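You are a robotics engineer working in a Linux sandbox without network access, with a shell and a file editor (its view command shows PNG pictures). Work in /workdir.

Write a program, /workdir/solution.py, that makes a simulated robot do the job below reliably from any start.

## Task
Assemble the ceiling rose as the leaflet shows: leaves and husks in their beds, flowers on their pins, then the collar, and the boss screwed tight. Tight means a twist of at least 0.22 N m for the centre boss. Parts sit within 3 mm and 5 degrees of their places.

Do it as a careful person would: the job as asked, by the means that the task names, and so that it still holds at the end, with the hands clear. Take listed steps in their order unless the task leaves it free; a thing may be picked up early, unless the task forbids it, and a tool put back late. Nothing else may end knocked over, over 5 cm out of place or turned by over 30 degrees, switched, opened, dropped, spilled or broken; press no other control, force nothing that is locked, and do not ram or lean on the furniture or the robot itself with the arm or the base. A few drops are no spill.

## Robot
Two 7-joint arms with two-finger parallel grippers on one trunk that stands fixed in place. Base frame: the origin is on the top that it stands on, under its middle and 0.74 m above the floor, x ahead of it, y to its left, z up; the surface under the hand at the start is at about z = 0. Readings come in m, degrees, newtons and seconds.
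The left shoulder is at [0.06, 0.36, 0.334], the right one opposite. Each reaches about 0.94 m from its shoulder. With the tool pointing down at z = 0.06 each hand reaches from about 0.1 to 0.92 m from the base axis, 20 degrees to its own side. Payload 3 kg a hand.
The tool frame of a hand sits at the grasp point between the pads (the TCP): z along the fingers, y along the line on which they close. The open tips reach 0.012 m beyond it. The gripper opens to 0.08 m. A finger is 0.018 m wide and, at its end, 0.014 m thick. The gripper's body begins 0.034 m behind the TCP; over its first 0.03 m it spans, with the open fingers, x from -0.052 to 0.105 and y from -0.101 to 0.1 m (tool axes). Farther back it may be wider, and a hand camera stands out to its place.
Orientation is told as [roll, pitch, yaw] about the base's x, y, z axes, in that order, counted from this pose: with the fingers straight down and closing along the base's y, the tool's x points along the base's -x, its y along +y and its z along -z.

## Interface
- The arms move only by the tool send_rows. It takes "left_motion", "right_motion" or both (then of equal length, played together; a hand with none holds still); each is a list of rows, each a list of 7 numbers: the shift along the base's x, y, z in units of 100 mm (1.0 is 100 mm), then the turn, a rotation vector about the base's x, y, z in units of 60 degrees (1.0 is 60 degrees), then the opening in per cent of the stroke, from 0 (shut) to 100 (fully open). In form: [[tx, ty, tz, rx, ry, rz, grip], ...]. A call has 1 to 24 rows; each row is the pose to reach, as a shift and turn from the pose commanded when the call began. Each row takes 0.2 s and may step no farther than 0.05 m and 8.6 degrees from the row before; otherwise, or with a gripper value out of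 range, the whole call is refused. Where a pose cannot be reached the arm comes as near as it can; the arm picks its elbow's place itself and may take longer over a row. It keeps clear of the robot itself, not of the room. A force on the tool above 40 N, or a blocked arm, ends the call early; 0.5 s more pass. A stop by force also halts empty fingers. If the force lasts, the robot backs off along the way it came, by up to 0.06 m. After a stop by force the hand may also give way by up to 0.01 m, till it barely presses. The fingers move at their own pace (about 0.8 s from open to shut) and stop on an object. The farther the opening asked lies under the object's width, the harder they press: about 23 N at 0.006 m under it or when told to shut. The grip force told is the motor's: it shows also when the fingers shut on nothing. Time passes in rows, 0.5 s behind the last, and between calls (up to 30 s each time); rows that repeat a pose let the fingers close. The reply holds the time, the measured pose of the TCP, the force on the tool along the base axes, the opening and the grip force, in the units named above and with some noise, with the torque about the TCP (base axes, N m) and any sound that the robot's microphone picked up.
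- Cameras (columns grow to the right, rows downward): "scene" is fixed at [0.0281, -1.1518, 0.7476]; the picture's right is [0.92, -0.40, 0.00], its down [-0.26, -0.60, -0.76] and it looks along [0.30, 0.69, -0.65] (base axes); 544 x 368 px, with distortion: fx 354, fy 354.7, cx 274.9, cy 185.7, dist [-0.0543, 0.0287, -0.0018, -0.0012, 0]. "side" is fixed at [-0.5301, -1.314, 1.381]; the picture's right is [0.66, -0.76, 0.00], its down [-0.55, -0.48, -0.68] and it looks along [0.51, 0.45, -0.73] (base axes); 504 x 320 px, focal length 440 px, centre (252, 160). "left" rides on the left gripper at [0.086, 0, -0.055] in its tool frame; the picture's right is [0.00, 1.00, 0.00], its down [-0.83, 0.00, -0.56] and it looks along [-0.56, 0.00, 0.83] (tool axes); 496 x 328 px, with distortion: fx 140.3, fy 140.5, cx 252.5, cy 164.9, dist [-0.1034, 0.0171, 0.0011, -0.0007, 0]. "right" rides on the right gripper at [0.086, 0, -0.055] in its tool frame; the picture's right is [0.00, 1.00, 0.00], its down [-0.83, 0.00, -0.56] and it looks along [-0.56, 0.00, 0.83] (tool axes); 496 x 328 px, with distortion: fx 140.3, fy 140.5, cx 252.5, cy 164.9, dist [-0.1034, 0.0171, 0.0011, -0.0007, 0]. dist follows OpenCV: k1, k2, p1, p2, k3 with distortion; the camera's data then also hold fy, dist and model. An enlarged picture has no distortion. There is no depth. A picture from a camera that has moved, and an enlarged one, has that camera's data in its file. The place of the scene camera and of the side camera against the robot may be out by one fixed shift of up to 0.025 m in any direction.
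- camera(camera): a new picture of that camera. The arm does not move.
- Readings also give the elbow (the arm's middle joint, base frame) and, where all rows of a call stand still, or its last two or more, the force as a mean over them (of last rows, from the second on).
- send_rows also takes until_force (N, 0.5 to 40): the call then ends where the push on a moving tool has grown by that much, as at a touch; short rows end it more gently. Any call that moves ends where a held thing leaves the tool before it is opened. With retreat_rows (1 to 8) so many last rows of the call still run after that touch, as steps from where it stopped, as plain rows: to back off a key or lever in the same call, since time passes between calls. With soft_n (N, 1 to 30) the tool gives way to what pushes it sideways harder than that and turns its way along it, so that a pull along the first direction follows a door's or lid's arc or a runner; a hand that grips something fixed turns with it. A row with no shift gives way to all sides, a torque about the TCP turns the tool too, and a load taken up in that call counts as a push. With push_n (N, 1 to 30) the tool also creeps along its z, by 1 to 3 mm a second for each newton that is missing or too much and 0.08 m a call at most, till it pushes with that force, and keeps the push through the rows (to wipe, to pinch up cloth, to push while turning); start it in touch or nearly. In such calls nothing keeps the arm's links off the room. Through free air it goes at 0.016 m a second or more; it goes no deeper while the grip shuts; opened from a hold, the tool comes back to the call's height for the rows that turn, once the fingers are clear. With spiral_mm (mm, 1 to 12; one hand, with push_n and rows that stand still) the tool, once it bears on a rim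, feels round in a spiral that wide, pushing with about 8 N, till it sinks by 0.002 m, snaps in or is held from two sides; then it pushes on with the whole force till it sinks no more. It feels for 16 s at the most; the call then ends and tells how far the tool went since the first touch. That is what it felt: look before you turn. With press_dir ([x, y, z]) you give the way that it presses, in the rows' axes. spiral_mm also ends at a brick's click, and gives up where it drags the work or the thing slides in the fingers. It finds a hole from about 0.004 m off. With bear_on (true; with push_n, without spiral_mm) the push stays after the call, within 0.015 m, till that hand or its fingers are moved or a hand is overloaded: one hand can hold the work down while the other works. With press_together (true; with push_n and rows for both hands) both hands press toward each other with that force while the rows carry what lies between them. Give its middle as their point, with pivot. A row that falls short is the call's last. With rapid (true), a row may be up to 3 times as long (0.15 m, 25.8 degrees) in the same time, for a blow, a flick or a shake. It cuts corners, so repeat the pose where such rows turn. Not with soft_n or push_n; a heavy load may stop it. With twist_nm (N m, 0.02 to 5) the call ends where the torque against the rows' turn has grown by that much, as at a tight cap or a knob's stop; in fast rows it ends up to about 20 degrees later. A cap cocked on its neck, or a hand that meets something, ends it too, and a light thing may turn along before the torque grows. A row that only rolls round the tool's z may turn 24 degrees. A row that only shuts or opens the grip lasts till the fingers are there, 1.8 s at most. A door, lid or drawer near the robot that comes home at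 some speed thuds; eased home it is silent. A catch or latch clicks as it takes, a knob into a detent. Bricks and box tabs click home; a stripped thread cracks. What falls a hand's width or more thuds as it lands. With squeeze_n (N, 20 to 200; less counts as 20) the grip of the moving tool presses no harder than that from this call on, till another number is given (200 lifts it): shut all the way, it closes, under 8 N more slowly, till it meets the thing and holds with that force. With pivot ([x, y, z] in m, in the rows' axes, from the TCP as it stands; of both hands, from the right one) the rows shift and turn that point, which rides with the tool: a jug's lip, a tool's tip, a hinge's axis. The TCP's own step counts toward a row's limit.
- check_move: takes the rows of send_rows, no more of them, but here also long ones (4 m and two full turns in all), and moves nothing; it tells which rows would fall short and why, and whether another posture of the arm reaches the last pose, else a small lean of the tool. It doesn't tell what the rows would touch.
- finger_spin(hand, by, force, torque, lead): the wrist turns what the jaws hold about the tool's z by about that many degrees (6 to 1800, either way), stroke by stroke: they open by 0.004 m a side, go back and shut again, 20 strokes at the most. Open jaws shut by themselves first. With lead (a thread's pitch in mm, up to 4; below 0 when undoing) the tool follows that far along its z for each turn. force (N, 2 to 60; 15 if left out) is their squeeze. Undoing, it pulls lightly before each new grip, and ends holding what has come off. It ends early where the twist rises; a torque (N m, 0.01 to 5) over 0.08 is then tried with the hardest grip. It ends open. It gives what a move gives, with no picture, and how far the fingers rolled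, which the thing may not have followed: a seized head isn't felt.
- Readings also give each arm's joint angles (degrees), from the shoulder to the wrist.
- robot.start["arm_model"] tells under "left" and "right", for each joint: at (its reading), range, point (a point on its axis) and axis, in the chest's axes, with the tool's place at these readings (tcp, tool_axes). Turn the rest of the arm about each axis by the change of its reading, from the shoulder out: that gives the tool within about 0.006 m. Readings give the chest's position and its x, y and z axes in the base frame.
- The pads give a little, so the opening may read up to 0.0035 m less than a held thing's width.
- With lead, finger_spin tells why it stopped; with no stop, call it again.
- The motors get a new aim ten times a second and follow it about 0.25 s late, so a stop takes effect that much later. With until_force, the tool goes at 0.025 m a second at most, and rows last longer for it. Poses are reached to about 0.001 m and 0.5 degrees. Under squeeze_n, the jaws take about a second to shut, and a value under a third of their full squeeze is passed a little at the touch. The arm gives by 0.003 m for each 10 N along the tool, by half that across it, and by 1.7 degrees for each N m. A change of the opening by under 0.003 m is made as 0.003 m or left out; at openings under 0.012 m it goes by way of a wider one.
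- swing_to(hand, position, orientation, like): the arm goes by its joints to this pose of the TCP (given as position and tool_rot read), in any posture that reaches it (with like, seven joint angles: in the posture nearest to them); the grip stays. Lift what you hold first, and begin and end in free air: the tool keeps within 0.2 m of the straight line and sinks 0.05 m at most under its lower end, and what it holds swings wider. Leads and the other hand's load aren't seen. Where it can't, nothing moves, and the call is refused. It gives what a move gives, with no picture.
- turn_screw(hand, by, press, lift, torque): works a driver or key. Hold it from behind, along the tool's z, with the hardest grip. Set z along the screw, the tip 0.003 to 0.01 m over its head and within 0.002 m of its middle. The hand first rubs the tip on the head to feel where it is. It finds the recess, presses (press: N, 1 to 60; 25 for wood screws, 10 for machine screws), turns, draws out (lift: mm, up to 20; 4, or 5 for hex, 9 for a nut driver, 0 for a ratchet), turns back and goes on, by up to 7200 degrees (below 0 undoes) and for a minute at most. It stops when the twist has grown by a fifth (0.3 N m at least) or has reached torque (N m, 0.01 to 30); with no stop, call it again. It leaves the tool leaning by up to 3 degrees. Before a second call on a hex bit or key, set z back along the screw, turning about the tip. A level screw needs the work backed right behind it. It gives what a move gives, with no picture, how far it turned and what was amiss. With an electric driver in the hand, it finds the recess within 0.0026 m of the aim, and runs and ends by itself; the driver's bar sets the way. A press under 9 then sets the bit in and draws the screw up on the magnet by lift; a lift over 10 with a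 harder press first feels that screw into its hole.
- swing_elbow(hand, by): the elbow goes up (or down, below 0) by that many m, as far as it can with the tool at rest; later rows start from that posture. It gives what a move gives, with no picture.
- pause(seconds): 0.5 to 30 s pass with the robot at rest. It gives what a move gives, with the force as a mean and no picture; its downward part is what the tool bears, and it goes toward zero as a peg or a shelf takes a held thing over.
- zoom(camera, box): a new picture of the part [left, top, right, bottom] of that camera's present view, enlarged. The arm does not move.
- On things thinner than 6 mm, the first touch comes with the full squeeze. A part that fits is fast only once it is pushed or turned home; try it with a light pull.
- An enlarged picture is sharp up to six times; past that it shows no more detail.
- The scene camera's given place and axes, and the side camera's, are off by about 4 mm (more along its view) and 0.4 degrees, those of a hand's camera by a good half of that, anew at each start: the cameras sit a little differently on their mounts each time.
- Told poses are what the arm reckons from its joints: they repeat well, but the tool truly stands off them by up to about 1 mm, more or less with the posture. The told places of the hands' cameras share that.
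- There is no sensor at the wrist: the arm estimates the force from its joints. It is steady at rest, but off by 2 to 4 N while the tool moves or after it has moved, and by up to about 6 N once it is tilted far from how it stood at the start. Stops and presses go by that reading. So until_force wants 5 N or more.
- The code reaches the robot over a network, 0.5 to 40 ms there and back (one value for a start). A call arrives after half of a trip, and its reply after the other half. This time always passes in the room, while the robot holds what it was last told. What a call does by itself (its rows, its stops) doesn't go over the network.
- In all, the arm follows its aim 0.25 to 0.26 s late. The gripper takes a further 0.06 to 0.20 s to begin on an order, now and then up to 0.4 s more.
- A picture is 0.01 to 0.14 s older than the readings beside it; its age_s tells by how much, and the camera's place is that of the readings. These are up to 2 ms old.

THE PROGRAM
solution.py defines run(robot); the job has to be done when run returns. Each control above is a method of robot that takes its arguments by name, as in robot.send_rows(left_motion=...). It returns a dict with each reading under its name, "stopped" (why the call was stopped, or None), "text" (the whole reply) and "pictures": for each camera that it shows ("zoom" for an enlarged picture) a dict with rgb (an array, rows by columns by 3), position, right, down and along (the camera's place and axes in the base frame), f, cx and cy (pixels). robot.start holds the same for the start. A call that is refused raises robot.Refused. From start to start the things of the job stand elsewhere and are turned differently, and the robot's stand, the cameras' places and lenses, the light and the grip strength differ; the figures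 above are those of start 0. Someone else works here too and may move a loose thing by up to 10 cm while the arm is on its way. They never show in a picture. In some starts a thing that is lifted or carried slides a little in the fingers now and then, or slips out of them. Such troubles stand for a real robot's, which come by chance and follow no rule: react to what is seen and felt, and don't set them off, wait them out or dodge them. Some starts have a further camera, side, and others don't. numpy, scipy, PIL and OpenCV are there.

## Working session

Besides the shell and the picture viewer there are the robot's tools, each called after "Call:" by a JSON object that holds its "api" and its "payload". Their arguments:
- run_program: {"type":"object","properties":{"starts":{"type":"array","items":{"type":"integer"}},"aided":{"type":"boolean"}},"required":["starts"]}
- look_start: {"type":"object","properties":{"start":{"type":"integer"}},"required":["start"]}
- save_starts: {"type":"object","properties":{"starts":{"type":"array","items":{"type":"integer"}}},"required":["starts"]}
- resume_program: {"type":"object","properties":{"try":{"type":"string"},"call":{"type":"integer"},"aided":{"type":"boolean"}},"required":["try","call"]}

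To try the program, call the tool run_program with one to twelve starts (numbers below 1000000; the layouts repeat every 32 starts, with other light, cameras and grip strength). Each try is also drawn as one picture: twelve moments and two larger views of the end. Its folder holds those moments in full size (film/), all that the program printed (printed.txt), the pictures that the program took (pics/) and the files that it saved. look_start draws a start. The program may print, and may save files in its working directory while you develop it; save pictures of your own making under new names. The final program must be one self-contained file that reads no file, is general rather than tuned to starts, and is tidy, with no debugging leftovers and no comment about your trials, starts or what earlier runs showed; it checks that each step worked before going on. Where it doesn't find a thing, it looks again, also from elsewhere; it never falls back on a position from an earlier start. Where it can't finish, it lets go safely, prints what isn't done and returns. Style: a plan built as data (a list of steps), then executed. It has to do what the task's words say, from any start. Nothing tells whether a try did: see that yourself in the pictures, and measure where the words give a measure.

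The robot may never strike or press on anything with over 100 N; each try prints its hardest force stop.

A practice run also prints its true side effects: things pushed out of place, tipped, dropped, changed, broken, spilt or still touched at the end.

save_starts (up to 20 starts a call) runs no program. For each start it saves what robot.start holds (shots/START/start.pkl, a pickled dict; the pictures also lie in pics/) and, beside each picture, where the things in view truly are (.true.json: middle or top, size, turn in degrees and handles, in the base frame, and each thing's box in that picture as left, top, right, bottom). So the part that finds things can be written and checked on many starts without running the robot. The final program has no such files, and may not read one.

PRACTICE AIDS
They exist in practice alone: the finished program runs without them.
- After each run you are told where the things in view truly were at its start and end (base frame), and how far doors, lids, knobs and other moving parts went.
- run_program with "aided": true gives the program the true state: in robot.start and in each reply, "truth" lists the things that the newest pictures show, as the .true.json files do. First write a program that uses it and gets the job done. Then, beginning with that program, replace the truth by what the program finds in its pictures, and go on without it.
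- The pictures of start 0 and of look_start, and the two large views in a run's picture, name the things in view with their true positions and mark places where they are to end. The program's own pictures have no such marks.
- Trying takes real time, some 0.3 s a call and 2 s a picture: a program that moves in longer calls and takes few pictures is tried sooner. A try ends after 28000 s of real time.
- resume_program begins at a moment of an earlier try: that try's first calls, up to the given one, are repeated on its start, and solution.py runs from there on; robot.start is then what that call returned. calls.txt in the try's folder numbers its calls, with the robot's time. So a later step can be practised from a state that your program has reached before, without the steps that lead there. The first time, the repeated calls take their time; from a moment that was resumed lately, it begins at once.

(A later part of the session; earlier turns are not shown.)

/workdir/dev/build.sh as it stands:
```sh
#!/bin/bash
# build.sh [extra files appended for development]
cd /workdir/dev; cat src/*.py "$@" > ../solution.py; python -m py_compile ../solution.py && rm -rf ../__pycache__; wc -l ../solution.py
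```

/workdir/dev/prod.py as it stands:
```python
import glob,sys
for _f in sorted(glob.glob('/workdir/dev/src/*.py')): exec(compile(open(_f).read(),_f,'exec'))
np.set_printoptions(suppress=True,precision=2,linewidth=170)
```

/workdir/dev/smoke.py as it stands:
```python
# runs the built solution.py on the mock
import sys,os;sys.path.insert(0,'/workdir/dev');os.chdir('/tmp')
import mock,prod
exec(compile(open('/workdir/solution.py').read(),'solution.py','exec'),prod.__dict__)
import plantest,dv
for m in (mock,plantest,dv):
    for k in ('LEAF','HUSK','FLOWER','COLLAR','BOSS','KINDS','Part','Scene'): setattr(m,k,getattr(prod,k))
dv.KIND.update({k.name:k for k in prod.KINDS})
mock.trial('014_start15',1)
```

```bash
cd /workdir/dev && export OMP_NUM_THREADS=1 && ./build.sh && timeout 550 python smoke.py 2>&1 | tail -8; grep -n "truth\|open(\|pickle\|\.save\|imwrite" ../solution.py; python -m pyflakes ../solution.py 2>&1 | head; rm -rf /tmp/src_v24; cp -r src /tmp/src_v24
```

```text
1984 ../solution.py
  ~flower 90 [189. 135.  42.]
  fit flower 4: a flower has slipped out of the fingers
  ~flower 180 [190. 118.  35.]
  fit flower 4: a flower has slipped out of the fingers
  ~flower 90 [400. -12.  16.]
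  ~flower 0 [ 110. -159.    8.]
  fit flower 5: a flower has slipped out of the fingers
  The rose is assembled.
python3.13: No module named pyflakes
```

Call:
{"api": "run_program", "payload": {"starts": [200,201,202,203,204,205,206,207,208,209,210,211]}}

```text
start 200: the program ran to its end; ended at 751 s after 563 calls; force stops 0; side effects: none; picture: runs/028_start200/film.png
truly, at the start (base frame, m): rose backplate middle [0.355, 0.185, 0.041], turned -90.0 degrees; long plaster leaf middle [0.183, 0.455, 0.01], turned 133.0 degrees; small plaster husk middle [0.536, -0.113, 0.011], turned -19.0 degrees; plaster flower middle [0.652, -0.095, 0.008], turned 83.0 degrees; long plaster leaf middle [0.248, 0.651, 0.01], turned -166.0 degrees; small plaster husk middle [0.353, -0.126, 0.011], turned -58.0 degrees; plaster flower middle [0.254, -0.173, 0.008], turned -34.0 degrees; long plaster leaf middle [0.229, 0.564, 0.01], turned 5.0 degrees; small plaster husk middle [0.569, -0.193, 0.011], turned 134.0 degrees; plaster flower middle [0.404, -0.045, 0.008], turned 153.0 degrees; long plaster leaf middle [0.386, 0.495, 0.01], turned -68.0 degrees; small plaster husk middle [0.141, 0.017, 0.011], turned -155.0 degrees; plaster flower middle [0.468, -0.01, 0.008], turned -40.0 degrees; long plaster leaf middle [0.558, 0.617, 0.01], turned -46.0 degrees; small plaster husk middle [0.479, -0.126, 0.011], turned 4.0 degrees; plaster flower middle [0.326, -0.067, 0.008], turned -73.0 degrees
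truly, at the end (base frame, m): rose backplate middle [0.355, 0.185, 0.041], turned -90.0 degrees; long plaster leaf middle [0.067, 0.466, 0.01], turned 171.0 degrees; small plaster husk middle [0.536, -0.113, 0.011], turned -19.0 degrees; plaster flower middle [0.652, -0.095, 0.008], turned 83.0 degrees; long plaster leaf middle [0.284, 0.225, 0.032], turned 150.0 degrees; small plaster husk middle [0.353, -0.126, 0.011], turned -58.0 degrees; plaster flower middle [0.254, -0.173, 0.008], turned -34.0 degrees; long plaster leaf middle [0.284, 0.144, 0.032], turned -150.0 degrees; small plaster husk middle [0.569, -0.193, 0.011], turned 134.0 degrees; plaster flower middle [0.404, -0.045, 0.008], turned 153.0 degrees; long plaster leaf middle [0.427, 0.227, 0.032], turned 30.0 degrees; small plaster husk middle [0.141, 0.017, 0.011], turned -155.0 degrees; plaster flower middle [0.468, -0.01, 0.008], turned -40.0 degrees; long plaster leaf middle [0.355, 0.102, 0.032], turned -90.0 degrees; small plaster husk middle [0.479, -0.126, 0.011], turned 4.0 degrees; plaster flower middle [0.326, -0.067, 0.008], turned -73.0 degrees
fit leaf 6: a leaf has escaped the fingers
fit leaf 6: no leaf was to be had
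fit leaf 6: no leaf was to be had
fit leaf 6: no leaf was to be had
fit leaf 6: no leaf was to be had
fit leaf 6: no leaf was to be had
fit leaf 6: no leaf was to be had
fit leaf 6: no leaf was to be had
fit leaf 6: no leaf was to be had
fit leaf 6: no leaf was to be had
fit leaf 6: no leaf was to be had
fit leaf 6: no leaf was to be had
Not done: fit leaf 6; fit husk 1; fit husk 2; fit husk 3; fit husk 4; fit husk 5; fit husk 6; fit flower 1; fit flower 2; fit flower 3; fit flower 4; fit flower 5; fit flower 6; check leaves, husks and flowers; fit the collar; set the boss on the stud; screw the boss tight; check that husks and flowers have stayed put; check the whole rose

start 201: the program ran to its end; ended at 1234 s after 705 calls; force stops 0; side effects: none; picture: runs/028_start201/film.png
truly, at the start (base frame, m): rose backplate middle [0.343, 0.096, 0.041], turned -91.0 degrees; long plaster leaf middle [0.252, 0.302, 0.01], turned 166.0 degrees; small plaster husk middle [0.516, -0.234, 0.011], turned 2.0 degrees; plaster flower middle [0.398, -0.127, 0.008], turned -157.0 degrees; long plaster leaf middle [0.31, 0.411, 0.01], turned -126.0 degrees; small plaster husk middle [0.447, -0.348, 0.011], turned -84.0 degrees; plaster flower middle [0.371, -0.208, 0.008], turned -14.0 degrees; long plaster leaf middle [0.259, 0.534, 0.01], turned -32.0 degrees; small plaster husk middle [0.311, -0.269, 0.011], turned 70.0 degrees; plaster flower middle [0.329, -0.331, 0.008], turned -146.0 degrees; long plaster leaf middle [0.456, 0.292, 0.01], turned 3.0 degrees; small plaster husk middle [0.468, -0.103, 0.011], turned -37.0 degrees; plaster flower middle [0.125, -0.221, 0.008], turned 74.0 degrees; long plaster leaf middle [0.427, 0.372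, 0.01], turned -4.0 degrees; small plaster husk middle [0.342, -0.145, 0.011], turned -89.0 degrees; plaster flower middle [0.645, -0.19, 0.008], turned 21.0 degrees
truly, at the end (base frame, m): rose backplate middle [0.344, 0.096, 0.041], turned -91.0 degrees; long plaster leaf middle [0.345, 0.178, 0.032], turned 89.0 degrees; small plaster husk middle [0.382, 0.028, 0.033], turned -61.0 degrees; plaster flower middle [0.406, 0.202, 0.03], turned -30.0 degrees; long plaster leaf middle [0.273, 0.138, 0.032], turned 150.0 degrees; small plaster husk middle [0.422, 0.096, 0.033], turned -1.0 degrees; plaster flower middle [0.281, -0.01, 0.03], turned -151.0 degrees; long plaster leaf middle [0.415, 0.055, 0.032], turned -31.0 degrees; small plaster husk middle [0.266, 0.096, 0.033], turned 179.0 degrees; plaster flower middle [0.467, 0.094, 0.03], turned 89.0 degrees; long plaster leaf middle [0.415, 0.137, 0.032], turned 29.0 degrees; small plaster husk middle [0.383, 0.164, 0.033], turned 60.0 degrees; plaster flower middle [0.22, 0.098, 0.03], turned -30.0 degrees; long plaster leaf middle [0.271, 0.055, 0.032], turned -151.0 degrees; small plaster husk middle [0.306, 0.164, 0.033], turned 120.0 degrees; plaster flower middle [0.404, -0.01, 0.03], turned 90.0 degrees
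fit husk 4: a husk has slipped out of the fingers
fit flower 2: a flower has slipped out of the fingers
fit flower 5: a flower has to be taken another way
The rose is assembled.

start 202: the program ran to its end; ended at 1199 s after 619 calls; force stops 0; side effects: none; picture: runs/028_start202/film.png
truly, at the start (base frame, m): rose backplate middle [0.321, -0.41, 0.041], turned -91.0 degrees; long plaster leaf middle [0.153, -0.17, 0.01], turned -111.0 degrees; small plaster husk middle [0.295, -0.671, 0.011], turned 164.0 degrees; plaster flower middle [0.127, -0.656, 0.008], turned -104.0 degrees; long plaster leaf middle [0.294, -0.182, 0.01], turned -104.0 degrees; small plaster husk middle [0.49, -0.611, 0.011], turned -96.0 degrees; plaster flower middle [0.344, -0.817, 0.008], turned 135.0 degrees; long plaster leaf middle [0.292, -0.003, 0.01], turned -106.0 degrees; small plaster husk middle [0.6, -0.775, 0.011], turned 166.0 degrees; plaster flower middle [0.376, -0.629, 0.008], turned 144.0 degrees; long plaster leaf middle [0.445, -0.2, 0.01], turned 0.0 degrees; small plaster husk middle [0.183, -0.77, 0.011], turned -82.0 degrees; plaster flower middle [0.487, -0.703, 0.008], turned 158.0 degrees; long plaster leaf middle [0.49, -0.136, 0.01], turned -173.0 degrees; small plaster husk middle [0.573, -0.695, 0.011], turned 171.0 degrees; plaster flower middle [0.44, -0.611, 0.008], turned -68.0 degrees
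truly, at the end (base frame, m): rose backplate middle [0.321, -0.411, 0.041], turned -91.0 degrees; long plaster leaf middle [0.321, -0.493, 0.032], turned -91.0 degrees; small plaster husk middle [0.283, -0.342, 0.033], turned 119.0 degrees; plaster flower middle [0.259, -0.517, 0.03], turned -90.0 degrees; long plaster leaf middle [0.322, -0.329, 0.032], turned 90.0 degrees; small plaster husk middle [0.362, -0.342, 0.033], turned 59.0 degrees; plaster flower middle [0.444, -0.412, 0.03], turned 149.0 degrees; long plaster leaf middle [0.391, -0.452, 0.032], turned -31.0 degrees; small plaster husk middle [0.399, -0.411, 0.033], turned -1.0 degrees; plaster flower middle [0.261, -0.303, 0.03], turned -91.0 degrees; long plaster leaf middle [0.392, -0.369, 0.032], turned 29.0 degrees; small plaster husk middle [0.281, -0.478, 0.033], turned -121.0 degrees; plaster flower middle [0.381, -0.518, 0.03], turned -151.0 degrees; long plaster leaf middle [0.251, -0.368, 0.032], turned 149.0 degrees; small plaster husk middle [0.36, -0.479, 0.033], turned -61.0 degrees; plaster flower middle [0.384, -0.305, 0.03], turned 29.0 degrees
The rose is assembled.

start 203: the program ran to its end; ended at 90 s after 34 calls; force stops 0; side effects: none; picture: runs/028_start203/film.png
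truly, at the start (base frame, m): rose backplate middle [0.324, -0.42, 0.041], turned -82.0 degrees; long plaster leaf middle [0.33, -0.199, 0.01], turned -8.0 degrees; small plaster husk middle [0.582, -0.715, 0.011], turned 155.0 degrees; plaster flower middle [0.376, -0.71, 0.008], turned -127.0 degrees; long plaster leaf middle [0.265, 0.017, 0.01], turned -97.0 degrees; small plaster husk middle [0.521, -0.796, 0.011], turned -92.0 degrees; plaster flower middle [0.212, -0.893, 0.008], turned -44.0 degrees; long plaster leaf middle [0.387, -0.093, 0.01], turned -18.0 degrees; small plaster husk middle [0.337, -0.945, 0.011], turned -48.0 degrees; plaster flower middle [0.592, -0.655, 0.008], turned 69.0 degrees; long plaster leaf middle [0.555, -0.088, 0.01], turned 169.0 degrees; small plaster husk middle [0.395, -0.648, 0.011], turned 145.0 degrees; plaster flower middle [0.132, -0.65, 0.008], turned -21.0 degrees; long plaster leaf middle [0.366, 0.042, 0.01], turned -135.0 degrees; small plaster husk middle [0.481, -0.659, 0.011], turned 81.0 degrees; plaster flower middle [0.43, -0.916, 0.008], turned 18.0 degrees
truly, at the end (base frame, m): rose backplate middle [0.324, -0.42, 0.041], turned -82.0 degrees; long plaster leaf middle [0.33, -0.199, 0.01], turned -8.0 degrees; small plaster husk middle [0.582, -0.715, 0.011], turned 155.0 degrees; plaster flower middle [0.376, -0.71, 0.008], turned -127.0 degrees; long plaster leaf middle [0.265, 0.017, 0.01], turned -97.0 degrees; small plaster husk middle [0.521, -0.796, 0.011], turned -92.0 degrees; plaster flower middle [0.212, -0.893, 0.008], turned -44.0 degrees; long plaster leaf middle [0.387, -0.093, 0.01], turned -18.0 degrees; small plaster husk middle [0.337, -0.945, 0.011], turned -48.0 degrees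; plaster flower middle [0.592, -0.655, 0.008], turned 69.0 degrees; long plaster leaf middle [0.555, -0.088, 0.01], turned 169.0 degrees; small plaster husk middle [0.395, -0.648, 0.011], turned 145.0 degrees; plaster flower middle [0.132, -0.65, 0.008], turned -21.0 degrees; long plaster leaf middle [0.366, 0.042, 0.01], turned -135.0 degrees; small plaster husk middle [0.481, -0.659, 0.011], turned 81.0 degrees; plaster flower middle [0.43, -0.916, 0.008], turned 18.0 degrees
check the left camera: too few views of the plate to check a camera's mount
check the left camera: too few views of the plate to check a camera's mount
check the left camera: too few views of the plate to check a camera's mount
Not done: check the left camera; check the right camera; measure the leaflet; find the parts; fit leaf 1; fit leaf 2; fit leaf 3; fit leaf 4; fit leaf 5; fit leaf 6; fit husk 1; fit husk 2; fit husk 3; fit husk 4; fit husk 5; fit husk 6; fit flower 1; fit flower 2; fit flower 3; fit flower 4; fit flower 5; fit flower 6; check leaves, husks and flowers; fit the collar; set the boss on the stud; screw the boss tight; check that husks and flowers have stayed put; check the whole rose

start 204: the program ran to its end; ended at 1291 s after 711 calls; force stops 0; side effects: none; picture: runs/028_start204/film.png
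truly, at the start (base frame, m): rose backplate middle [0.341, 0.19, 0.041], turned -93.0 degrees; long plaster leaf middle [0.237, 0.401, 0.01], turned 3.0 degrees; small plaster husk middle [0.226, -0.197, 0.011], turned 120.0 degrees; plaster flower middle [0.113, -0.03, 0.008], turned 55.0 degrees; long plaster leaf middle [0.285, 0.497, 0.01], turned 41.0 degrees; small plaster husk middle [0.056, 0.06, 0.011], turned 1.0 degrees; plaster flower middle [0.329, -0.118, 0.008], turned 92.0 degrees; long plaster leaf middle [0.235, 0.606, 0.01], turned -7.0 degrees; small plaster husk middle [0.535, -0.098, 0.011], turned -33.0 degrees; plaster flower middle [0.353, -0.305, 0.008], turned -114.0 degrees; long plaster leaf middle [0.567, 0.471, 0.01], turned 91.0 degrees; small plaster husk middle [0.385, -0.046, 0.011], turned 46.0 degrees; plaster flower middle [0.155, -0.128, 0.008], turned 95.0 degrees; long plaster leaf middle [0.428, 0.47, 0.01], turned -146.0 degrees; small plaster husk middle [0.272, -0.166, 0.011], turned -93.0 degrees; plaster flower middle [0.455, -0.055, 0.008], turned 10.0 degrees
truly, at the end (base frame, m): rose backplate middle [0.341, 0.19, 0.041], turned -93.0 degrees; long plaster leaf middle [0.345, 0.272, 0.032], turned 87.0 degrees; small plaster husk middle [0.298, 0.124, 0.033], turned -123.0 degrees; plaster flower middle [0.274, 0.087, 0.03], turned -32.0 degrees; long plaster leaf middle [0.268, 0.153, 0.032], turned -153.0 degrees; small plaster husk middle [0.419, 0.185, 0.033], turned -3.0 degrees; plaster flower middle [0.397, 0.079, 0.03], turned -33.0 degrees; long plaster leaf middle [0.273, 0.235, 0.032], turned 146.0 degrees; small plaster husk middle [0.377, 0.12, 0.033], turned -63.0 degrees; plaster flower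 middle [0.464, 0.183, 0.03], turned 27.0 degrees; long plaster leaf middle [0.337, 0.108, 0.032], turned -93.0 degrees; small plaster husk middle [0.383, 0.256, 0.033], turned 57.0 degrees; plaster flower middle [0.219, 0.196, 0.03], turned 87.0 degrees; long plaster leaf middle [0.414, 0.227, 0.032], turned 27.0 degrees; small plaster husk middle [0.263, 0.195, 0.033], turned 177.0 degrees; plaster flower middle [0.285, 0.3, 0.03], turned 87.0 degrees
fit flower 4: a flower does not sit in its place
The rose is assembled.

start 205: the program ran to its end; ended at 1148 s after 632 calls; force stops 0; side effects: none; picture: runs/028_start205/film.png
truly, at the start (base frame, m): rose backplate middle [0.355, 0.085, 0.041], turned -90.0 degrees; long plaster leaf middle [0.341, 0.29, 0.01], turned 14.0 degrees; small plaster husk middle [0.411, -0.127, 0.011], turned -163.0 degrees; plaster flower middle [0.487, -0.215, 0.008], turned -150.0 degrees; long plaster leaf middle [0.336, 0.377, 0.01], turned 169.0 degrees; small plaster husk middle [0.252, -0.171, 0.011], turned 164.0 degrees; plaster flower middle [0.471, -0.129, 0.008], turned -70.0 degrees; long plaster leaf middle [0.545, 0.535, 0.01], turned 174.0 degrees; small plaster husk middle [0.169, -0.192, 0.011], turned -127.0 degrees; plaster flower middle [0.263, -0.331, 0.008], turned 144.0 degrees; long plaster leaf middle [0.148, 0.23, 0.01], turned -86.0 degrees; small plaster husk middle [0.339, -0.119, 0.011], turned 117.0 degrees; plaster flower middle [0.57, -0.251, 0.008], turned 124.0 degrees; long plaster leaf middle [0.294, 0.491, 0.01], turned -99.0 degrees; small plaster husk middle [0.169, -0.263, 0.011], turned 40.0 degrees; plaster flower middle [0.159, -0.095, 0.008], turned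 43.0 degrees
truly, at the end (base frame, m): rose backplate middle [0.355, 0.085, 0.041], turned -90.0 degrees; long plaster leaf middle [0.426, 0.044, 0.032], turned -30.0 degrees; small plaster husk middle [0.433, 0.086, 0.033], turned 0.0 degrees; plaster flower middle [0.232, 0.086, 0.03], turned -150.0 degrees; long plaster leaf middle [0.426, 0.126, 0.032], turned 30.0 degrees; small plaster husk middle [0.316, 0.153, 0.033], turned 120.0 degrees; plaster flower middle [0.479, 0.085, 0.03], turned 150.0 degrees; long plaster leaf middle [0.356, 0.004, 0.032], turned -90.0 degrees; small plaster husk middle [0.277, 0.084, 0.033], turned -180.0 degrees; plaster flower middle [0.293, -0.022, 0.03], turned -90.0 degrees; long plaster leaf middle [0.356, 0.167, 0.032], turned 90.0 degrees; small plaster husk middle [0.395, 0.153, 0.033], turned 60.0 degrees; plaster flower middle [0.417, -0.021, 0.03], turned 29.0 degrees; long plaster leaf middle [0.285, 0.125, 0.032], turned 151.0 degrees; small plaster husk middle [0.317, 0.017, 0.033], turned -120.0 degrees; plaster flower middle [0.416, 0.191, 0.03], turned -150.0 degrees
The rose is assembled.

start 206: the program ran to its end; ended at 1164 s after 628 calls; force stops 0; side effects: none; picture: runs/028_start206/film.png
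truly, at the start (base frame, m): rose backplate middle [0.332, -0.398, 0.041], turned -89.0 degrees; long plaster leaf middle [0.244, 0.019, 0.01], turned 20.0 degrees; small plaster husk middle [0.317, -0.649, 0.011], turned -1.0 degrees; plaster flower middle [0.138, -0.497, 0.008], turned -76.0 degrees; long plaster leaf middle [0.109, -0.151, 0.01], turned 106.0 degrees; small plaster husk middle [0.444, -0.794, 0.011], turned -102.0 degrees; plaster flower middle [0.172, -0.743, 0.008], turned -172.0 degrees; long plaster leaf middle [0.437, 0.044, 0.01], turned 125.0 degrees; small plaster husk middle [0.115, -0.654, 0.011], turned -41.0 degrees; plaster flower middle [0.405, -0.597, 0.008], turned -155.0 degrees; long plaster leaf middle [0.422, -0.189, 0.01], turned 6.0 degrees; small plaster husk middle [0.397, -0.67, 0.011], turned 180.0 degrees; plaster flower middle [0.319, -0.838, 0.008], turned 11.0 degrees; long plaster leaf middle [0.353, -0.099, 0.01], turned 6.0 degrees; small plaster husk middle [0.313, -0.757, 0.011], turned -37.0 degrees; plaster flower middle [0.512, -0.805, 0.008], turned 75.0 degrees
truly, at the end (base frame, m): rose backplate middle [0.332, -0.399, 0.041], turned -89.0 degrees; long plaster leaf middle [0.26, -0.36, 0.032], turned 151.0 degrees; small plaster husk middle [0.412, -0.397, 0.033], turned 1.0 degrees; plaster flower middle [0.391, -0.291, 0.03], turned 31.0 degrees; long plaster leaf middle [0.333, -0.48, 0.032], turned -89.0 degrees; small plaster husk middle [0.254, -0.4, 0.033], turned -179.0 degrees; plaster flower middle [0.268, -0.294, 0.03], turned -149.0 degrees; long plaster leaf middle [0.261, -0.441, 0.032], turned -149.0 degrees; small plaster husk middle [0.291, -0.332, 0.033], turned 121.0 degrees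; plaster flower middle [0.456, -0.396, 0.03], turned 151.0 degrees; long plaster leaf middle [0.405, -0.438, 0.032], turned -28.0 degrees; small plaster husk middle [0.37, -0.33, 0.033], turned 61.0 degrees; plaster flower middle [0.208, -0.402, 0.03], turned -29.0 degrees; long plaster leaf middle [0.33, -0.317, 0.032], turned 92.0 degrees; small plaster husk middle [0.293, -0.468, 0.033], turned -118.0 degrees; plaster flower middle [0.273, -0.507, 0.03], turned -28.0 degrees
fit leaf 6: the right arm finds no free way
The rose is assembled.

start 207: the program ran to its end; ended at 1228 s after 673 calls; force stops 0; side effects: none; picture: runs/028_start207/film.png
truly, at the start (base frame, m): rose backplate middle [0.295, 0.188, 0.041], turned 179.0 degrees; long plaster leaf middle [0.353, 0.476, 0.01], turned 87.0 degrees; small plaster husk middle [0.525, -0.127, 0.011], turned 57.0 degrees; plaster flower middle [0.23, -0.027, 0.008], turned -71.0 degrees; long plaster leaf middle [0.241, 0.602, 0.01], turned 6.0 degrees; small plaster husk middle [0.544, -0.037, 0.011], turned -59.0 degrees; plaster flower middle [0.416, -0.329, 0.008], turned -136.0 degrees; long plaster leaf middle [0.179, 0.46, 0.01], turned 74.0 degrees; small plaster husk middle [0.287, -0.257, 0.011], turned -16.0 degrees; plaster flower middle [0.103, -0.169, 0.008], turned -8.0 degrees; long plaster leaf middle [0.446, 0.385, 0.01], turned -2.0 degrees; small plaster husk middle [0.418, -0.136, 0.011], turned 128.0 degrees; plaster flower middle [0.203, -0.139, 0.008], turned -143.0 degrees; long plaster leaf middle [0.442, 0.444, 0.01], turned 1.0 degrees; small plaster husk middle [0.3, -0.321, 0.011], turned -141.0 degrees; plaster flower middle [0.351, -0.111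, 0.008], turned 63.0 degrees
truly, at the end (base frame, m): rose backplate middle [0.293, 0.187, 0.041], turned 179.0 degrees; long plaster leaf middle [0.254, 0.259, 0.032], turned 119.0 degrees; small plaster husk middle [0.225, 0.149, 0.033], turned -150.0 degrees; plaster flower middle [0.401, 0.247, 0.03], turned -121.0 degrees; long plaster leaf middle [0.334, 0.116, 0.032], turned -61.0 degrees; small plaster husk middle [0.295, 0.265, 0.033], turned 89.0 degrees; plaster flower middle [0.399, 0.124, 0.03], turned -1.0 degrees; long plaster leaf middle [0.251, 0.117, 0.032], turned -121.0 degrees; small plaster husk middle [0.293, 0.108, 0.033], turned -91.0 degrees; plaster flower middle [0.292, 0.065, 0.03], turned -121.0 degrees; long plaster leaf middle [0.376, 0.186, 0.032], turned -1.0 degrees; small plaster husk middle [0.225, 0.228, 0.033], turned 149.0 degrees; plaster flower middle [0.188, 0.251, 0.03], turned 118.0 degrees; long plaster leaf middle [0.336, 0.258, 0.032], turned 60.0 degrees; small plaster husk middle [0.362, 0.147, 0.033], turned -31.0 degrees; plaster flower middle [0.186, 0.128, 0.03], turned 119.0 degrees
The rose is assembled.

start 208: the program ran to its end; ended at 1171 s after 619 calls; force stops 0; side effects: none; picture: runs/028_start208/film.png
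truly, at the start (base frame, m): rose backplate middle [0.322, -0.225, 0.041], turned -89.0 degrees; long plaster leaf middle [0.332, 0.256, 0.01], turned 20.0 degrees; small plaster husk middle [0.443, -0.453, 0.011], turned -180.0 degrees; plaster flower middle [0.299, -0.442, 0.008], turned 60.0 degrees; long plaster leaf middle [0.162, 0.011, 0.01], turned 4.0 degrees; small plaster husk middle [0.154, -0.543, 0.011], turned -97.0 degrees; plaster flower middle [0.369, -0.465, 0.008], turned 28.0 degrees; long plaster leaf middle [0.174, 0.079, 0.01], turned 13.0 degrees; small plaster husk middle [0.515, -0.705, 0.011], turned 92.0 degrees; plaster flower middle [0.55, -0.588, 0.008], turned 78.0 degrees; long plaster leaf middle [0.302, 0.078, 0.01], turned 57.0 degrees; small plaster husk middle [0.458, -0.561, 0.011], turned 63.0 degrees; plaster flower middle [0.293, -0.722, 0.008], turned 179.0 degrees; long plaster leaf middle [0.441, 0.01, 0.01], turned 137.0 degrees; small plaster husk middle [0.655, -0.479, 0.011], turned -173.0 degrees; plaster flower middle [0.059, -0.527, 0.008], turned -36.0 degrees
truly, at the end (base frame, m): rose backplate middle [0.322, -0.225, 0.041], turned -89.0 degrees; long plaster leaf middle [0.324, -0.307, 0.032], turned -89.0 degrees; small plaster husk middle [0.4, -0.223, 0.033], turned 2.0 degrees; plaster flower middle [0.381, -0.117, 0.03], turned 152.0 degrees; long plaster leaf middle [0.32, -0.143, 0.032], turned 91.0 degrees; small plaster husk middle [0.281, -0.158, 0.033], turned 122.0 degrees; plaster flower middle [0.445, -0.222, 0.03], turned 32.0 degrees; long plaster leaf middle [0.25, -0.186, 0.032], turned 152.0 degrees; small plaster husk middle [0.244, -0.228, 0.033], turned -179.0 degrees; plaster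 flower middle [0.264, -0.333, 0.03], turned 151.0 degrees; long plaster leaf middle [0.392, -0.183, 0.032], turned 31.0 degrees; small plaster husk middle [0.36, -0.156, 0.033], turned 61.0 degrees; plaster flower middle [0.386, -0.33, 0.03], turned -88.0 degrees; long plaster leaf middle [0.394, -0.264, 0.032], turned -28.0 degrees; small plaster husk middle [0.363, -0.292, 0.033], turned -59.0 degrees; plaster flower middle [0.258, -0.12, 0.03], turned 152.0 degrees
fit husk 6: a husk has to be taken another way
The rose is assembled.

start 209: the program ran to its end; ended at 1151 s after 646 calls; force stops 0; side effects: none; picture: runs/028_start209/film.png
truly, at the start (base frame, m): rose backplate middle [0.355, 0.085, 0.041], turned -90.0 degrees; long plaster leaf middle [0.285, 0.31, 0.01], turned 1.0 degrees; small plaster husk middle [0.248, -0.39, 0.011], turned 54.0 degrees; plaster flower middle [0.268, -0.118, 0.008], turned -174.0 degrees; long plaster leaf middle [0.277, 0.376, 0.01], turned 3.0 degrees; small plaster husk middle [0.485, -0.13, 0.011], turned 100.0 degrees; plaster flower middle [0.268, -0.183, 0.008], turned 133.0 degrees; long plaster leaf middle [0.264, 0.53, 0.01], turned 131.0 degrees; small plaster husk middle [0.508, -0.325, 0.011], turned 124.0 degrees; plaster flower middle [0.594, -0.402, 0.008], turned 72.0 degrees; long plaster leaf middle [0.438, 0.321, 0.01], turned -11.0 degrees; small plaster husk middle [0.342, -0.144, 0.011], turned 49.0 degrees; plaster flower middle [0.146, -0.049, 0.008], turned 74.0 degrees; long plaster leaf middle [0.431, 0.503, 0.01], turned -174.0 degrees; small plaster husk middle [0.587, -0.186, 0.011], turned 139.0 degrees; plaster flower middle [0.429, -0.13, 0.008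], turned -47.0 degrees
truly, at the end (base frame, m): rose backplate middle [0.355, 0.085, 0.041], turned -90.0 degrees; long plaster leaf middle [0.355, 0.167, 0.032], turned 90.0 degrees; small plaster husk middle [0.394, 0.016, 0.033], turned -60.0 degrees; plaster flower middle [0.232, 0.085, 0.03], turned -150.0 degrees; long plaster leaf middle [0.283, 0.127, 0.032], turned 150.0 degrees; small plaster husk middle [0.275, 0.086, 0.033], turned -180.0 degrees; plaster flower middle [0.293, -0.022, 0.03], turned -89.0 degrees; long plaster leaf middle [0.426, 0.044, 0.032], turned -30.0 degrees; small plaster husk middle [0.316, 0.155, 0.033], turned 121.0 degrees; plaster flower middle [0.478, 0.086, 0.03], turned -30.0 degrees; long plaster leaf middle [0.427, 0.127, 0.032], turned 30.0 degrees; small plaster husk middle [0.395, 0.154, 0.033], turned 60.0 degrees; plaster flower middle [0.293, 0.193, 0.03], turned 31.0 degrees; long plaster leaf middle [0.354, 0.003, 0.032], turned -90.0 degrees; small plaster husk middle [0.315, 0.016, 0.033], turned -120.0 degrees; plaster flower middle [0.416, 0.191, 0.03], turned -150.0 degrees
fit husk 2: the right arm finds no free way
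The rose is assembled.

start 210: the program ran to its end; ended at 1324 s after 684 calls; force stops 0; side effects: none; picture: runs/028_start210/film.png
truly, at the start (base frame, m): rose backplate middle [0.298, -0.234, 0.041], turned -1.0 degrees; long plaster leaf middle [0.311, 0.035, 0.01], turned -136.0 degrees; small plaster husk middle [0.339, -0.681, 0.011], turned -149.0 degrees; plaster flower middle [0.385, -0.474, 0.008], turned 133.0 degrees; long plaster leaf middle [0.124, 0.074, 0.01], turned -53.0 degrees; small plaster husk middle [0.488, -0.29, 0.011], turned 98.0 degrees; plaster flower middle [0.233, -0.71, 0.008], turned 104.0 degrees; long plaster leaf middle [0.229, 0.156, 0.01], turned -99.0 degrees; small plaster husk middle [0.144, -0.652, 0.011], turned 166.0 degrees; plaster flower middle [0.458, -0.62, 0.008], turned -82.0 degrees; long plaster leaf middle [0.454, -0.017, 0.01], turned 11.0 degrees; small plaster husk middle [0.517, -0.405, 0.011], turned 18.0 degrees; plaster flower middle [0.283, -0.434, 0.008], turned 123.0 degrees; long plaster leaf middle [0.431, 0.071, 0.01], turned 0.0 degrees; small plaster husk middle [0.469, -0.483, 0.011], turned -111.0 degrees; plaster flower middle [0.46, -0.553, 0.008], turned -1.0 degrees
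truly, at the end (base frame, m): rose backplate middle [0.298, -0.234, 0.041], turned -1.0 degrees; long plaster leaf middle [0.341, -0.165, 0.032], turned 59.0 degrees; small plaster husk middle [0.23, -0.272, 0.033], turned -152.0 degrees; plaster flower middle [0.301, -0.111, 0.03], turned -121.0 degrees; long plaster leaf middle [0.337, -0.306, 0.032], turned -61.0 degrees; small plaster husk middle [0.366, -0.275, 0.033], turned -32.0 degrees; plaster flower middle [0.404, -0.298, 0.03], turned 180.0 degrees; long plaster leaf middle [0.256, -0.305, 0.032], turned -121.0 degrees; small plaster husk middle [0.297, -0.313, 0.033], turned -91.0 degrees; plaster flower middle [0.295, -0.357, 0.03], turned 62.0 degrees; long plaster leaf middle [0.381, -0.236, 0.032], turned -1.0 degrees; small plaster husk middle [0.368, -0.196, 0.033], turned 28.0 degrees; plaster flower middle [0.406, -0.175, 0.03], turned 179.0 degrees; long plaster leaf middle [0.258, -0.163, 0.032], turned 119.0 degrees; small plaster husk middle [0.3, -0.155, 0.033], turned 88.0 degrees; plaster flower middle [0.193, -0.17, 0.03], turned -62.0 degrees
fit leaf 5: the left arm does not reach down there
The rose is assembled.

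start 211: the program ran to its end; ended at 1433 s after 747 calls; force stops 0; side effects: none; picture: runs/028_start211/film.png
truly, at the start (base frame, m): rose backplate middle [0.334, -0.021, 0.041], turned -91.0 degrees; long plaster leaf middle [0.208, 0.18, 0.01], turned 2.0 degrees; small plaster husk middle [0.323, -0.286, 0.011], turned 56.0 degrees; plaster flower middle [0.385, -0.307, 0.008], turned 94.0 degrees; long plaster leaf middle [0.369, 0.41, 0.01], turned 141.0 degrees; small plaster husk middle [0.255, -0.32, 0.011], turned 128.0 degrees; plaster flower middle [0.272, -0.497, 0.008], turned 83.0 degrees; long plaster leaf middle [0.274, 0.301, 0.01], turned -18.0 degrees; small plaster husk middle [0.299, -0.402, 0.011], turned -71.0 degrees; plaster flower middle [0.416, -0.247, 0.008], turned -68.0 degrees; long plaster leaf middle [0.398, 0.195, 0.01], turned -152.0 degrees; small plaster husk middle [0.641, -0.357, 0.011], turned 95.0 degrees; plaster flower middle [0.193, -0.242, 0.008], turned -126.0 degrees; long plaster leaf middle [0.569, 0.271, 0.01], turned 171.0 degrees; small plaster husk middle [0.509, -0.355, 0.011], turned -105.0 degrees; plaster flower middle [0.441, -0.409, 0.008], turned 13.0 degrees
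truly, at the end (base frame, m): rose backplate middle [0.334, -0.021, 0.041], turned -91.0 degrees; long plaster leaf middle [0.335, 0.06, 0.032], turned 89.0 degrees; small plaster husk middle [0.374, 0.046, 0.033], turned 60.0 degrees; plaster flower middle [0.211, -0.019, 0.03], turned 149.0 degrees; long plaster leaf middle [0.263, -0.061, 0.032], turned -151.0 degrees; small plaster husk middle [0.295, 0.048, 0.033], turned 119.0 degrees; plaster flower middle [0.457, -0.023, 0.03], turned 149.0 degrees; long plaster leaf middle [0.264, 0.02, 0.032], turned 149.0 degrees; small plaster husk middle [0.256, -0.02, 0.033], turned 179.0 degrees; plaster flower middle [0.397, 0.084, 0.03], turned 89.0 degrees; long plaster leaf middle [0.405, 0.02, 0.032], turned 29.0 degrees; small plaster husk middle [0.412, -0.022, 0.033], turned -1.0 degrees; plaster flower middle [0.273, 0.086, 0.03], turned 149.0 degrees; long plaster leaf middle [0.332, -0.103, 0.032], turned -91.0 degrees; small plaster husk middle [0.293, -0.088, 0.033], turned -121.0 degrees; plaster flower middle [0.394, -0.128, 0.03], turned 89.0 degrees
fit flower 4: a flower has slipped out of the fingers
The rose is assembled.
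```

View /workdir/runs/028_start200/film.png

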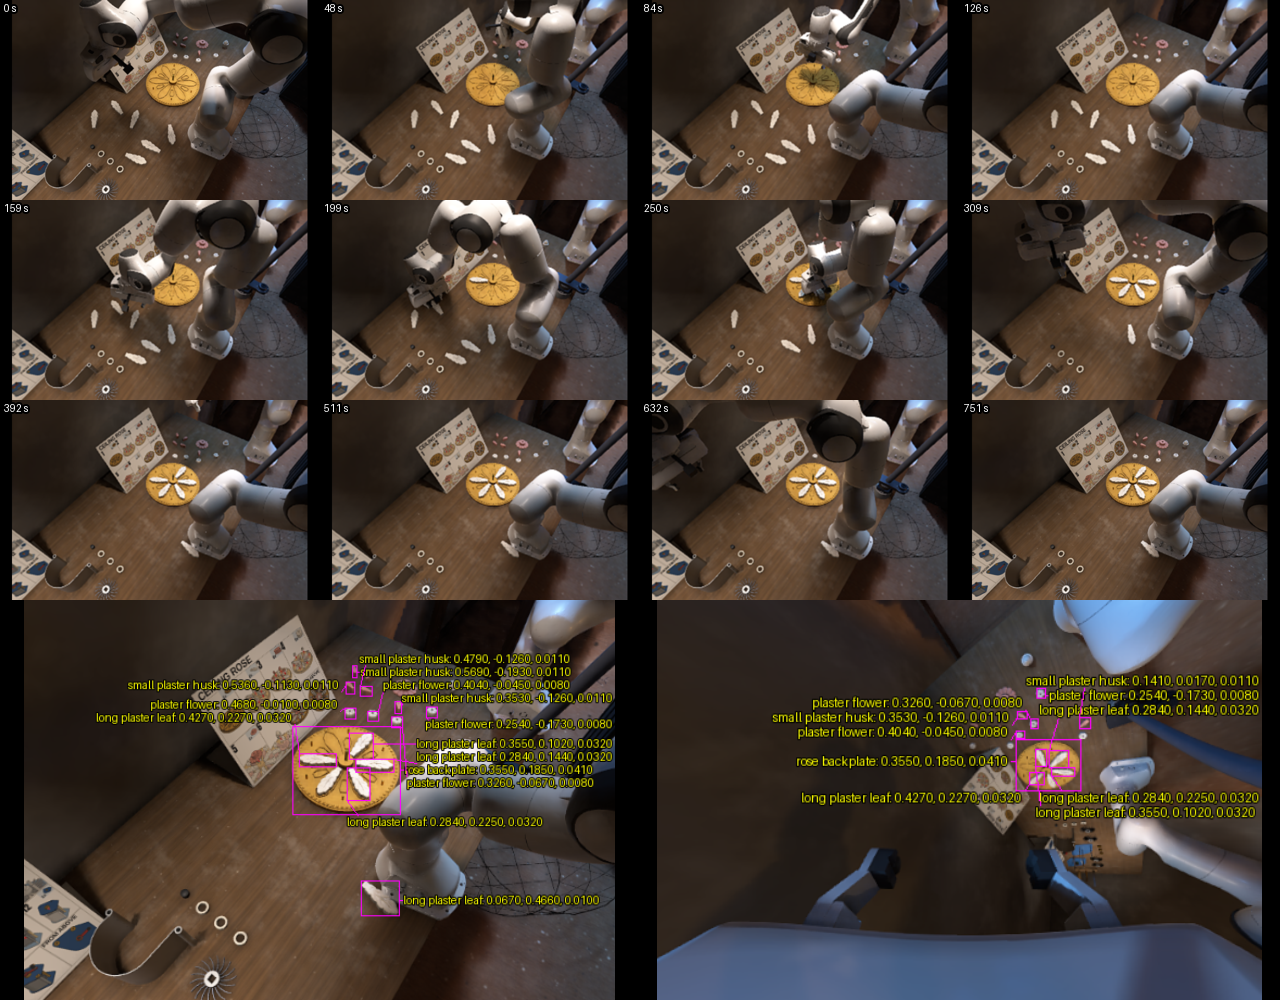

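```bash
cd /workdir/runs; cat 028_start203/calls.txt | cut -c1-220; ls 028_start203/pics | head -60; cat ../dev/show.py ../dev/dv.py; cat ../dev/rec.py
```

```text
1 1.6 s send_rows
2 3.1 s send_rows
3 5.8 s swing_to
4 9.7 s swing_to
5 10.4 s send_rows
6 10.4 s zoom
7 12.6 s swing_to
8 13.4 s send_rows
9 13.4 s zoom
10 35.8 s swing_to
11 36.5 s send_rows
12 36.6 s zoom
13 38.4 s swing_to
14 39.5 s swing_to
15 42.8 s swing_to
16 43.5 s send_rows
17 43.5 s zoom
18 49.1 s swing_to
19 49.8 s send_rows
20 49.8 s zoom
21 59.6 s swing_to
22 60.3 s send_rows
23 60.3 s zoom
24 65.9 s swing_to
25 66.6 s send_rows
26 66.6 s zoom
27 76.0 s swing_to
28 76.7 s send_rows
29 76.7 s zoom
30 82.3 s swing_to
31 83.0 s send_rows
32 83.0 s zoom
33 90.4 s swing_to
000_left.json
000_left.png
000_right.json
000_right.png
000_scene.json
000_scene.png
000_side.json
000_side.png
007_zoom.json
007_zoom.png
011_zoom.json
011_zoom.png
015_zoom.json
015_zoom.png
022_zoom.json
022_zoom.png
026_zoom.json
026_zoom.png
030_zoom.json
030_zoom.png
034_zoom.json
034_zoom.png
038_zoom.json
038_zoom.png
042_zoom.json
042_zoom.png
# show.py RUN idx... : recorded pictures with the state after each drawn in
from dv import *
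ims=[];lab=[]
for a in sys.argv[1:]:
    if '_' in a: run=a;L=load(a);continue
    i=int(a);e=L[i];v=rv(e);n=L[min(i+1,len(L)-1)]
    if e['tag'].startswith('note_load'):
        ld=Part(KIND[e['load'][0]],e['load'][1]);p=find_in_hand(v,e['tool'],ld,e['gap'])
        overlay(v,partial(part_edges,ld.kind),e['tool']@(ld.pose if p is None else p))
    elif e['tag'].startswith('seat'):
        overlay(v,partial(plate_edges,scene_of(e).fittings()),n['plate'])
    ims.append(v.rgb);lab.append(f"{run}:{i} {e['tag']} #{e['n']}")
mont(ims,3,'a',lab)
from prod import *
import pickle
from lg import mont
def load(run):
    L=pickle.load(open(f'/workdir/runs/{run}/log.pkl','rb'))
    if L and 'cast' not in L[0]:
        C={}
        for e in L:
            if 'check_camera' in e['tag']:
                v=rv(dict(e,cast=0)).without([carry(e['plate'],PLATE_DISC)]);C.setdefault(e['side'],[]).append(np.median(v.tint[v.hidden==0]))
        for e in L: e['cast']=np.median(C[e['side']])
    return L
def mkview(e,mount=np.zeros(6)):
    T=e[2];return View(dict(position=T[:3,3],right=T[:3,0],down=T[:3,1],along=T[:3,2],f=e[3],cx=e[4][0],cy=e[4][1],rgb=e[5]),mount)
def grey(a,lo,hi): return np.repeat(np.clip((a-lo)/(hi-lo)*255,0,255).astype(np.uint8)[...,None],3,2)
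def dots(im,px,col=(0,255,0)):
    for u,v in np.round(px).astype(int):
        if 0<=u<im.shape[1] and 0<=v<im.shape[0]: im[v,u]=col
    return im
KIND={k.name:k for k in KINDS}
def rv(e):
    v=View(e['pic'],e['mount'],e['cast']);v.hidden=np.unpackbits(e['hidden'])[:v.shape[0]*v.shape[1]].reshape(v.shape);v.rgb=(255*(e['pic']['rgb']/255.)**.75).astype(np.uint8);return v
def scene_of(e): return Scene(e['plate'],e['leaflet'],[Part(KIND[k],p) for k,p in e['loose']],[Place(KIND[k],p) for k,p in e['filled']])
def overlay(v,model,pose,reach=.8,col=(0,255,0)):
    dots(v.rgb,in_sight(v,model,pose)[1],(255,0,0));dots(v.rgb,trace(v,model,pose,reach)[1],col);return v.rgb
rvg=rv
def _rvg(e):
    v=rv(e);sc=scene_of(e)
    if sc.plate is not None: v.gold=v.cover([carry(sc.plate,drum(PLATE_RADIUS-3,FLOOR))])>v.cover(sc.on_plate()[2:])
    return v


# ---- development recorder
import pickle,sys,time,traceback
LOG=[];TR=[];_S={}
np.set_printoptions(suppress=True,precision=1,linewidth=200)
def tr(*a): TR.append(f"{_S['job'].arms[0].readings['time_s']:.0f}s #{_S.get('n',0)} "+' '.join(str(x) for x in a))
def _wrap(cls,name,after=None,before=None):
    f=getattr(cls,name)
    def g(self,*a,**k):
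        b=before(self,*a,**k) if before else None
        r=f(self,*a,**k)
        if after: after(self,r,b,*a,**k)
        return r
    setattr(cls,name,g)
def _state():
    sc=_S['job'].scene
    return dict(mounts={a.side:a.mount for a in _S['job'].arms},casts={a.side:a.cast for a in _S['job'].arms},plate=sc.plate,leaflet=sc.leaflet,loose=[(p.kind.name,p.pose) for p in sc.loose],filled=[(p.kind.name,p.offset) for p in sc.filled])
class _Rob:
    def __init__(s,r): s._r=r;s.start=r.start;s.Refused=r.Refused
    def __getattr__(s,n):
        def f(**k):
            _S['n']=_S.get('n',0)+1
            try: r=getattr(s._r,n)(**k)
            except s.Refused as e: tr('REFUSED',n,str(e)[:150],np.array(k.get('like',[])));raise
            if n=='zoom': _S['pic']=r['pictures']['zoom'];_S['truth']=r.get('truth')
            x=[l for l in r['text'].split('\n') if not l.startswith(('left_','right_','left joints','right joints','chest','time','every row','stops so far','stopped in'))]
            if n=='check_move' and 'short' in r['text']: tr('SHORT',r['text'][:400].replace('\n',' '),{a.side:(a.read('joint angles').tolist(),(a.pose[:3,3]/MM).round().tolist()) for a in _S['job'].arms if a.side+'_motion' in k})
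            elif n!='zoom' and (x or r.get('stopped')): tr(n,str(r.get('stopped'))[:95],x)
            return r
        return f
def _pic(arm,v,b,*a,**k):
    tag='<'.join([f.name for f in traceback.extract_stack()[-3::-1] if f.name!='g'][:4])
    LOG.append(dict(tag=tag,side=arm.side,pic=_S['pic'],mount=arm.mount,cast=arm.cast,hidden=np.packbits(v.hidden),tool=arm.pose,gap=float(arm.read('finger_gap')),load=arm.load and (arm.load.kind.name,arm.load.pose),points=a[0],truth=_S['truth'],n=_S['n'],q={s:arm.readings[s+'_joint angles'] for s in SIDES},**_state()))
_wrap(Arm,'picture',_pic)
_wrap(Job,'__init__',lambda s,*a:_S.update(job=s))
_wrap(Job,'check_camera',lambda s,r,b,side:tr('mount',side,s.arms[SIDES.index(side)].mount.round(2).tolist(),s.scene.plate[:2,3]/MM,round(heading(s.scene.plate[:,0]),2)))
_wrap(Job,'survey',lambda s,*a:tr('survey',[sum(p.kind is k for p in s.scene.loose) for k in KINDS]))
_wrap(Job,'choose',lambda s,m,*a:tr('==',m.part.kind.name,m.arm.side,m.part.pose[:2,3]/MM,'->',m.goal[:3,3]/MM,'pitch',round(np.degrees(np.arcsin(m.pick.way[-1][2,0]))),f'ASKEW {tilt(m.part.pose):.0f} w{m.grasp.width/MM:.0f}'*int(m.part.askew()),'ROUGH'*(m.grasp.onset is not m.grasp.pose),'cost',round(m.cost,1)))
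_wrap(Job,'note_load',lambda s,r,b,arm,*a,**k:tr(f' load p{len(LOG)-1}',r,step_between(np.eye(4),arm.load.pose@inverse(b)),'gap',arm.read('finger_gap')/MM),lambda s,arm,*a,**k:arm.load.pose)
_wrap(Job,'note_plate',lambda s,r,b,*a:tr(f' plate p{len(LOG)-1}',step_between(b,s.scene.plate)[[0,1,2,5]]),lambda s,*a:s.scene.plate)
_wrap(Job,'lower',lambda s,r,b,arm,pose,*a:tr(' lower',r,(arm.pose[:3,3]-pose[:3,3])/MM,'F',arm.read('force')-b),lambda s,arm,*a:arm.read('force'))
_wrap(Arm,'set_fingers',lambda s,r,b,o:o==0 and tr(' shut',s.read('finger_gap')/MM,s.read('gripper_force')))
_wrap(Scene,'sits_right',lambda s,r,b,p,pl:p.kind is pl.kind and apart(p.pose,s.due(pl).pose)<.02 and (not r or sys._getframe(2).f_code.co_name!='check_place') and tr(f' SEATED {pl.kind.name} p{len(LOG)-1}',s.misfit(p,pl),'' if r else 'WRONG'))
_wrap(Planner,'way_aside',lambda s,r,b,arms,arm,ld,*a:sys._getframe(2).f_code.co_name=='set_aside' and r and tr(' aside',r.way[-1][:3,3]/MM,'tool tilt',round(180-tilt(r.way[-1])),'part tilt',round(tilt(r.way[-1]@ld.pose)),'cost',round(r.cost,1)))
_fs=find_stray
def find_stray(V,k,spot,kn):
    p,m=_fs(V,k,spot,kn);tr(f' STRAY p{len(LOG)-1}',len(V),k.name,spot/MM,'->',p.middle()/MM,'tilt',round(tilt(p.pose)),'merit',round(m,2));return p,m
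_wrap(Job,'note_part',lambda s,r,b,arm,p:tr(f' part p{len(LOG)-1}',step_between(p.pose,r.pose)[[0,1,5]]))
_run=run;_print=print
def print(*a): tr('PRINT',*a);_print(*a)
def run(robot):
    try:
        _run(_Rob(robot))
        if 'extra' in globals(): extra(_S['job'])
    except Exception: tr('CRASH',traceback.format_exc());_print('CRASH',traceback.format_exc()[-150:])
    finally:
        tr('cpu',round(time.process_time()));pickle.dump(LOG,open('log.pkl','wb'));open('trace.txt','w').write('\n'.join(TR)+'\n')
```

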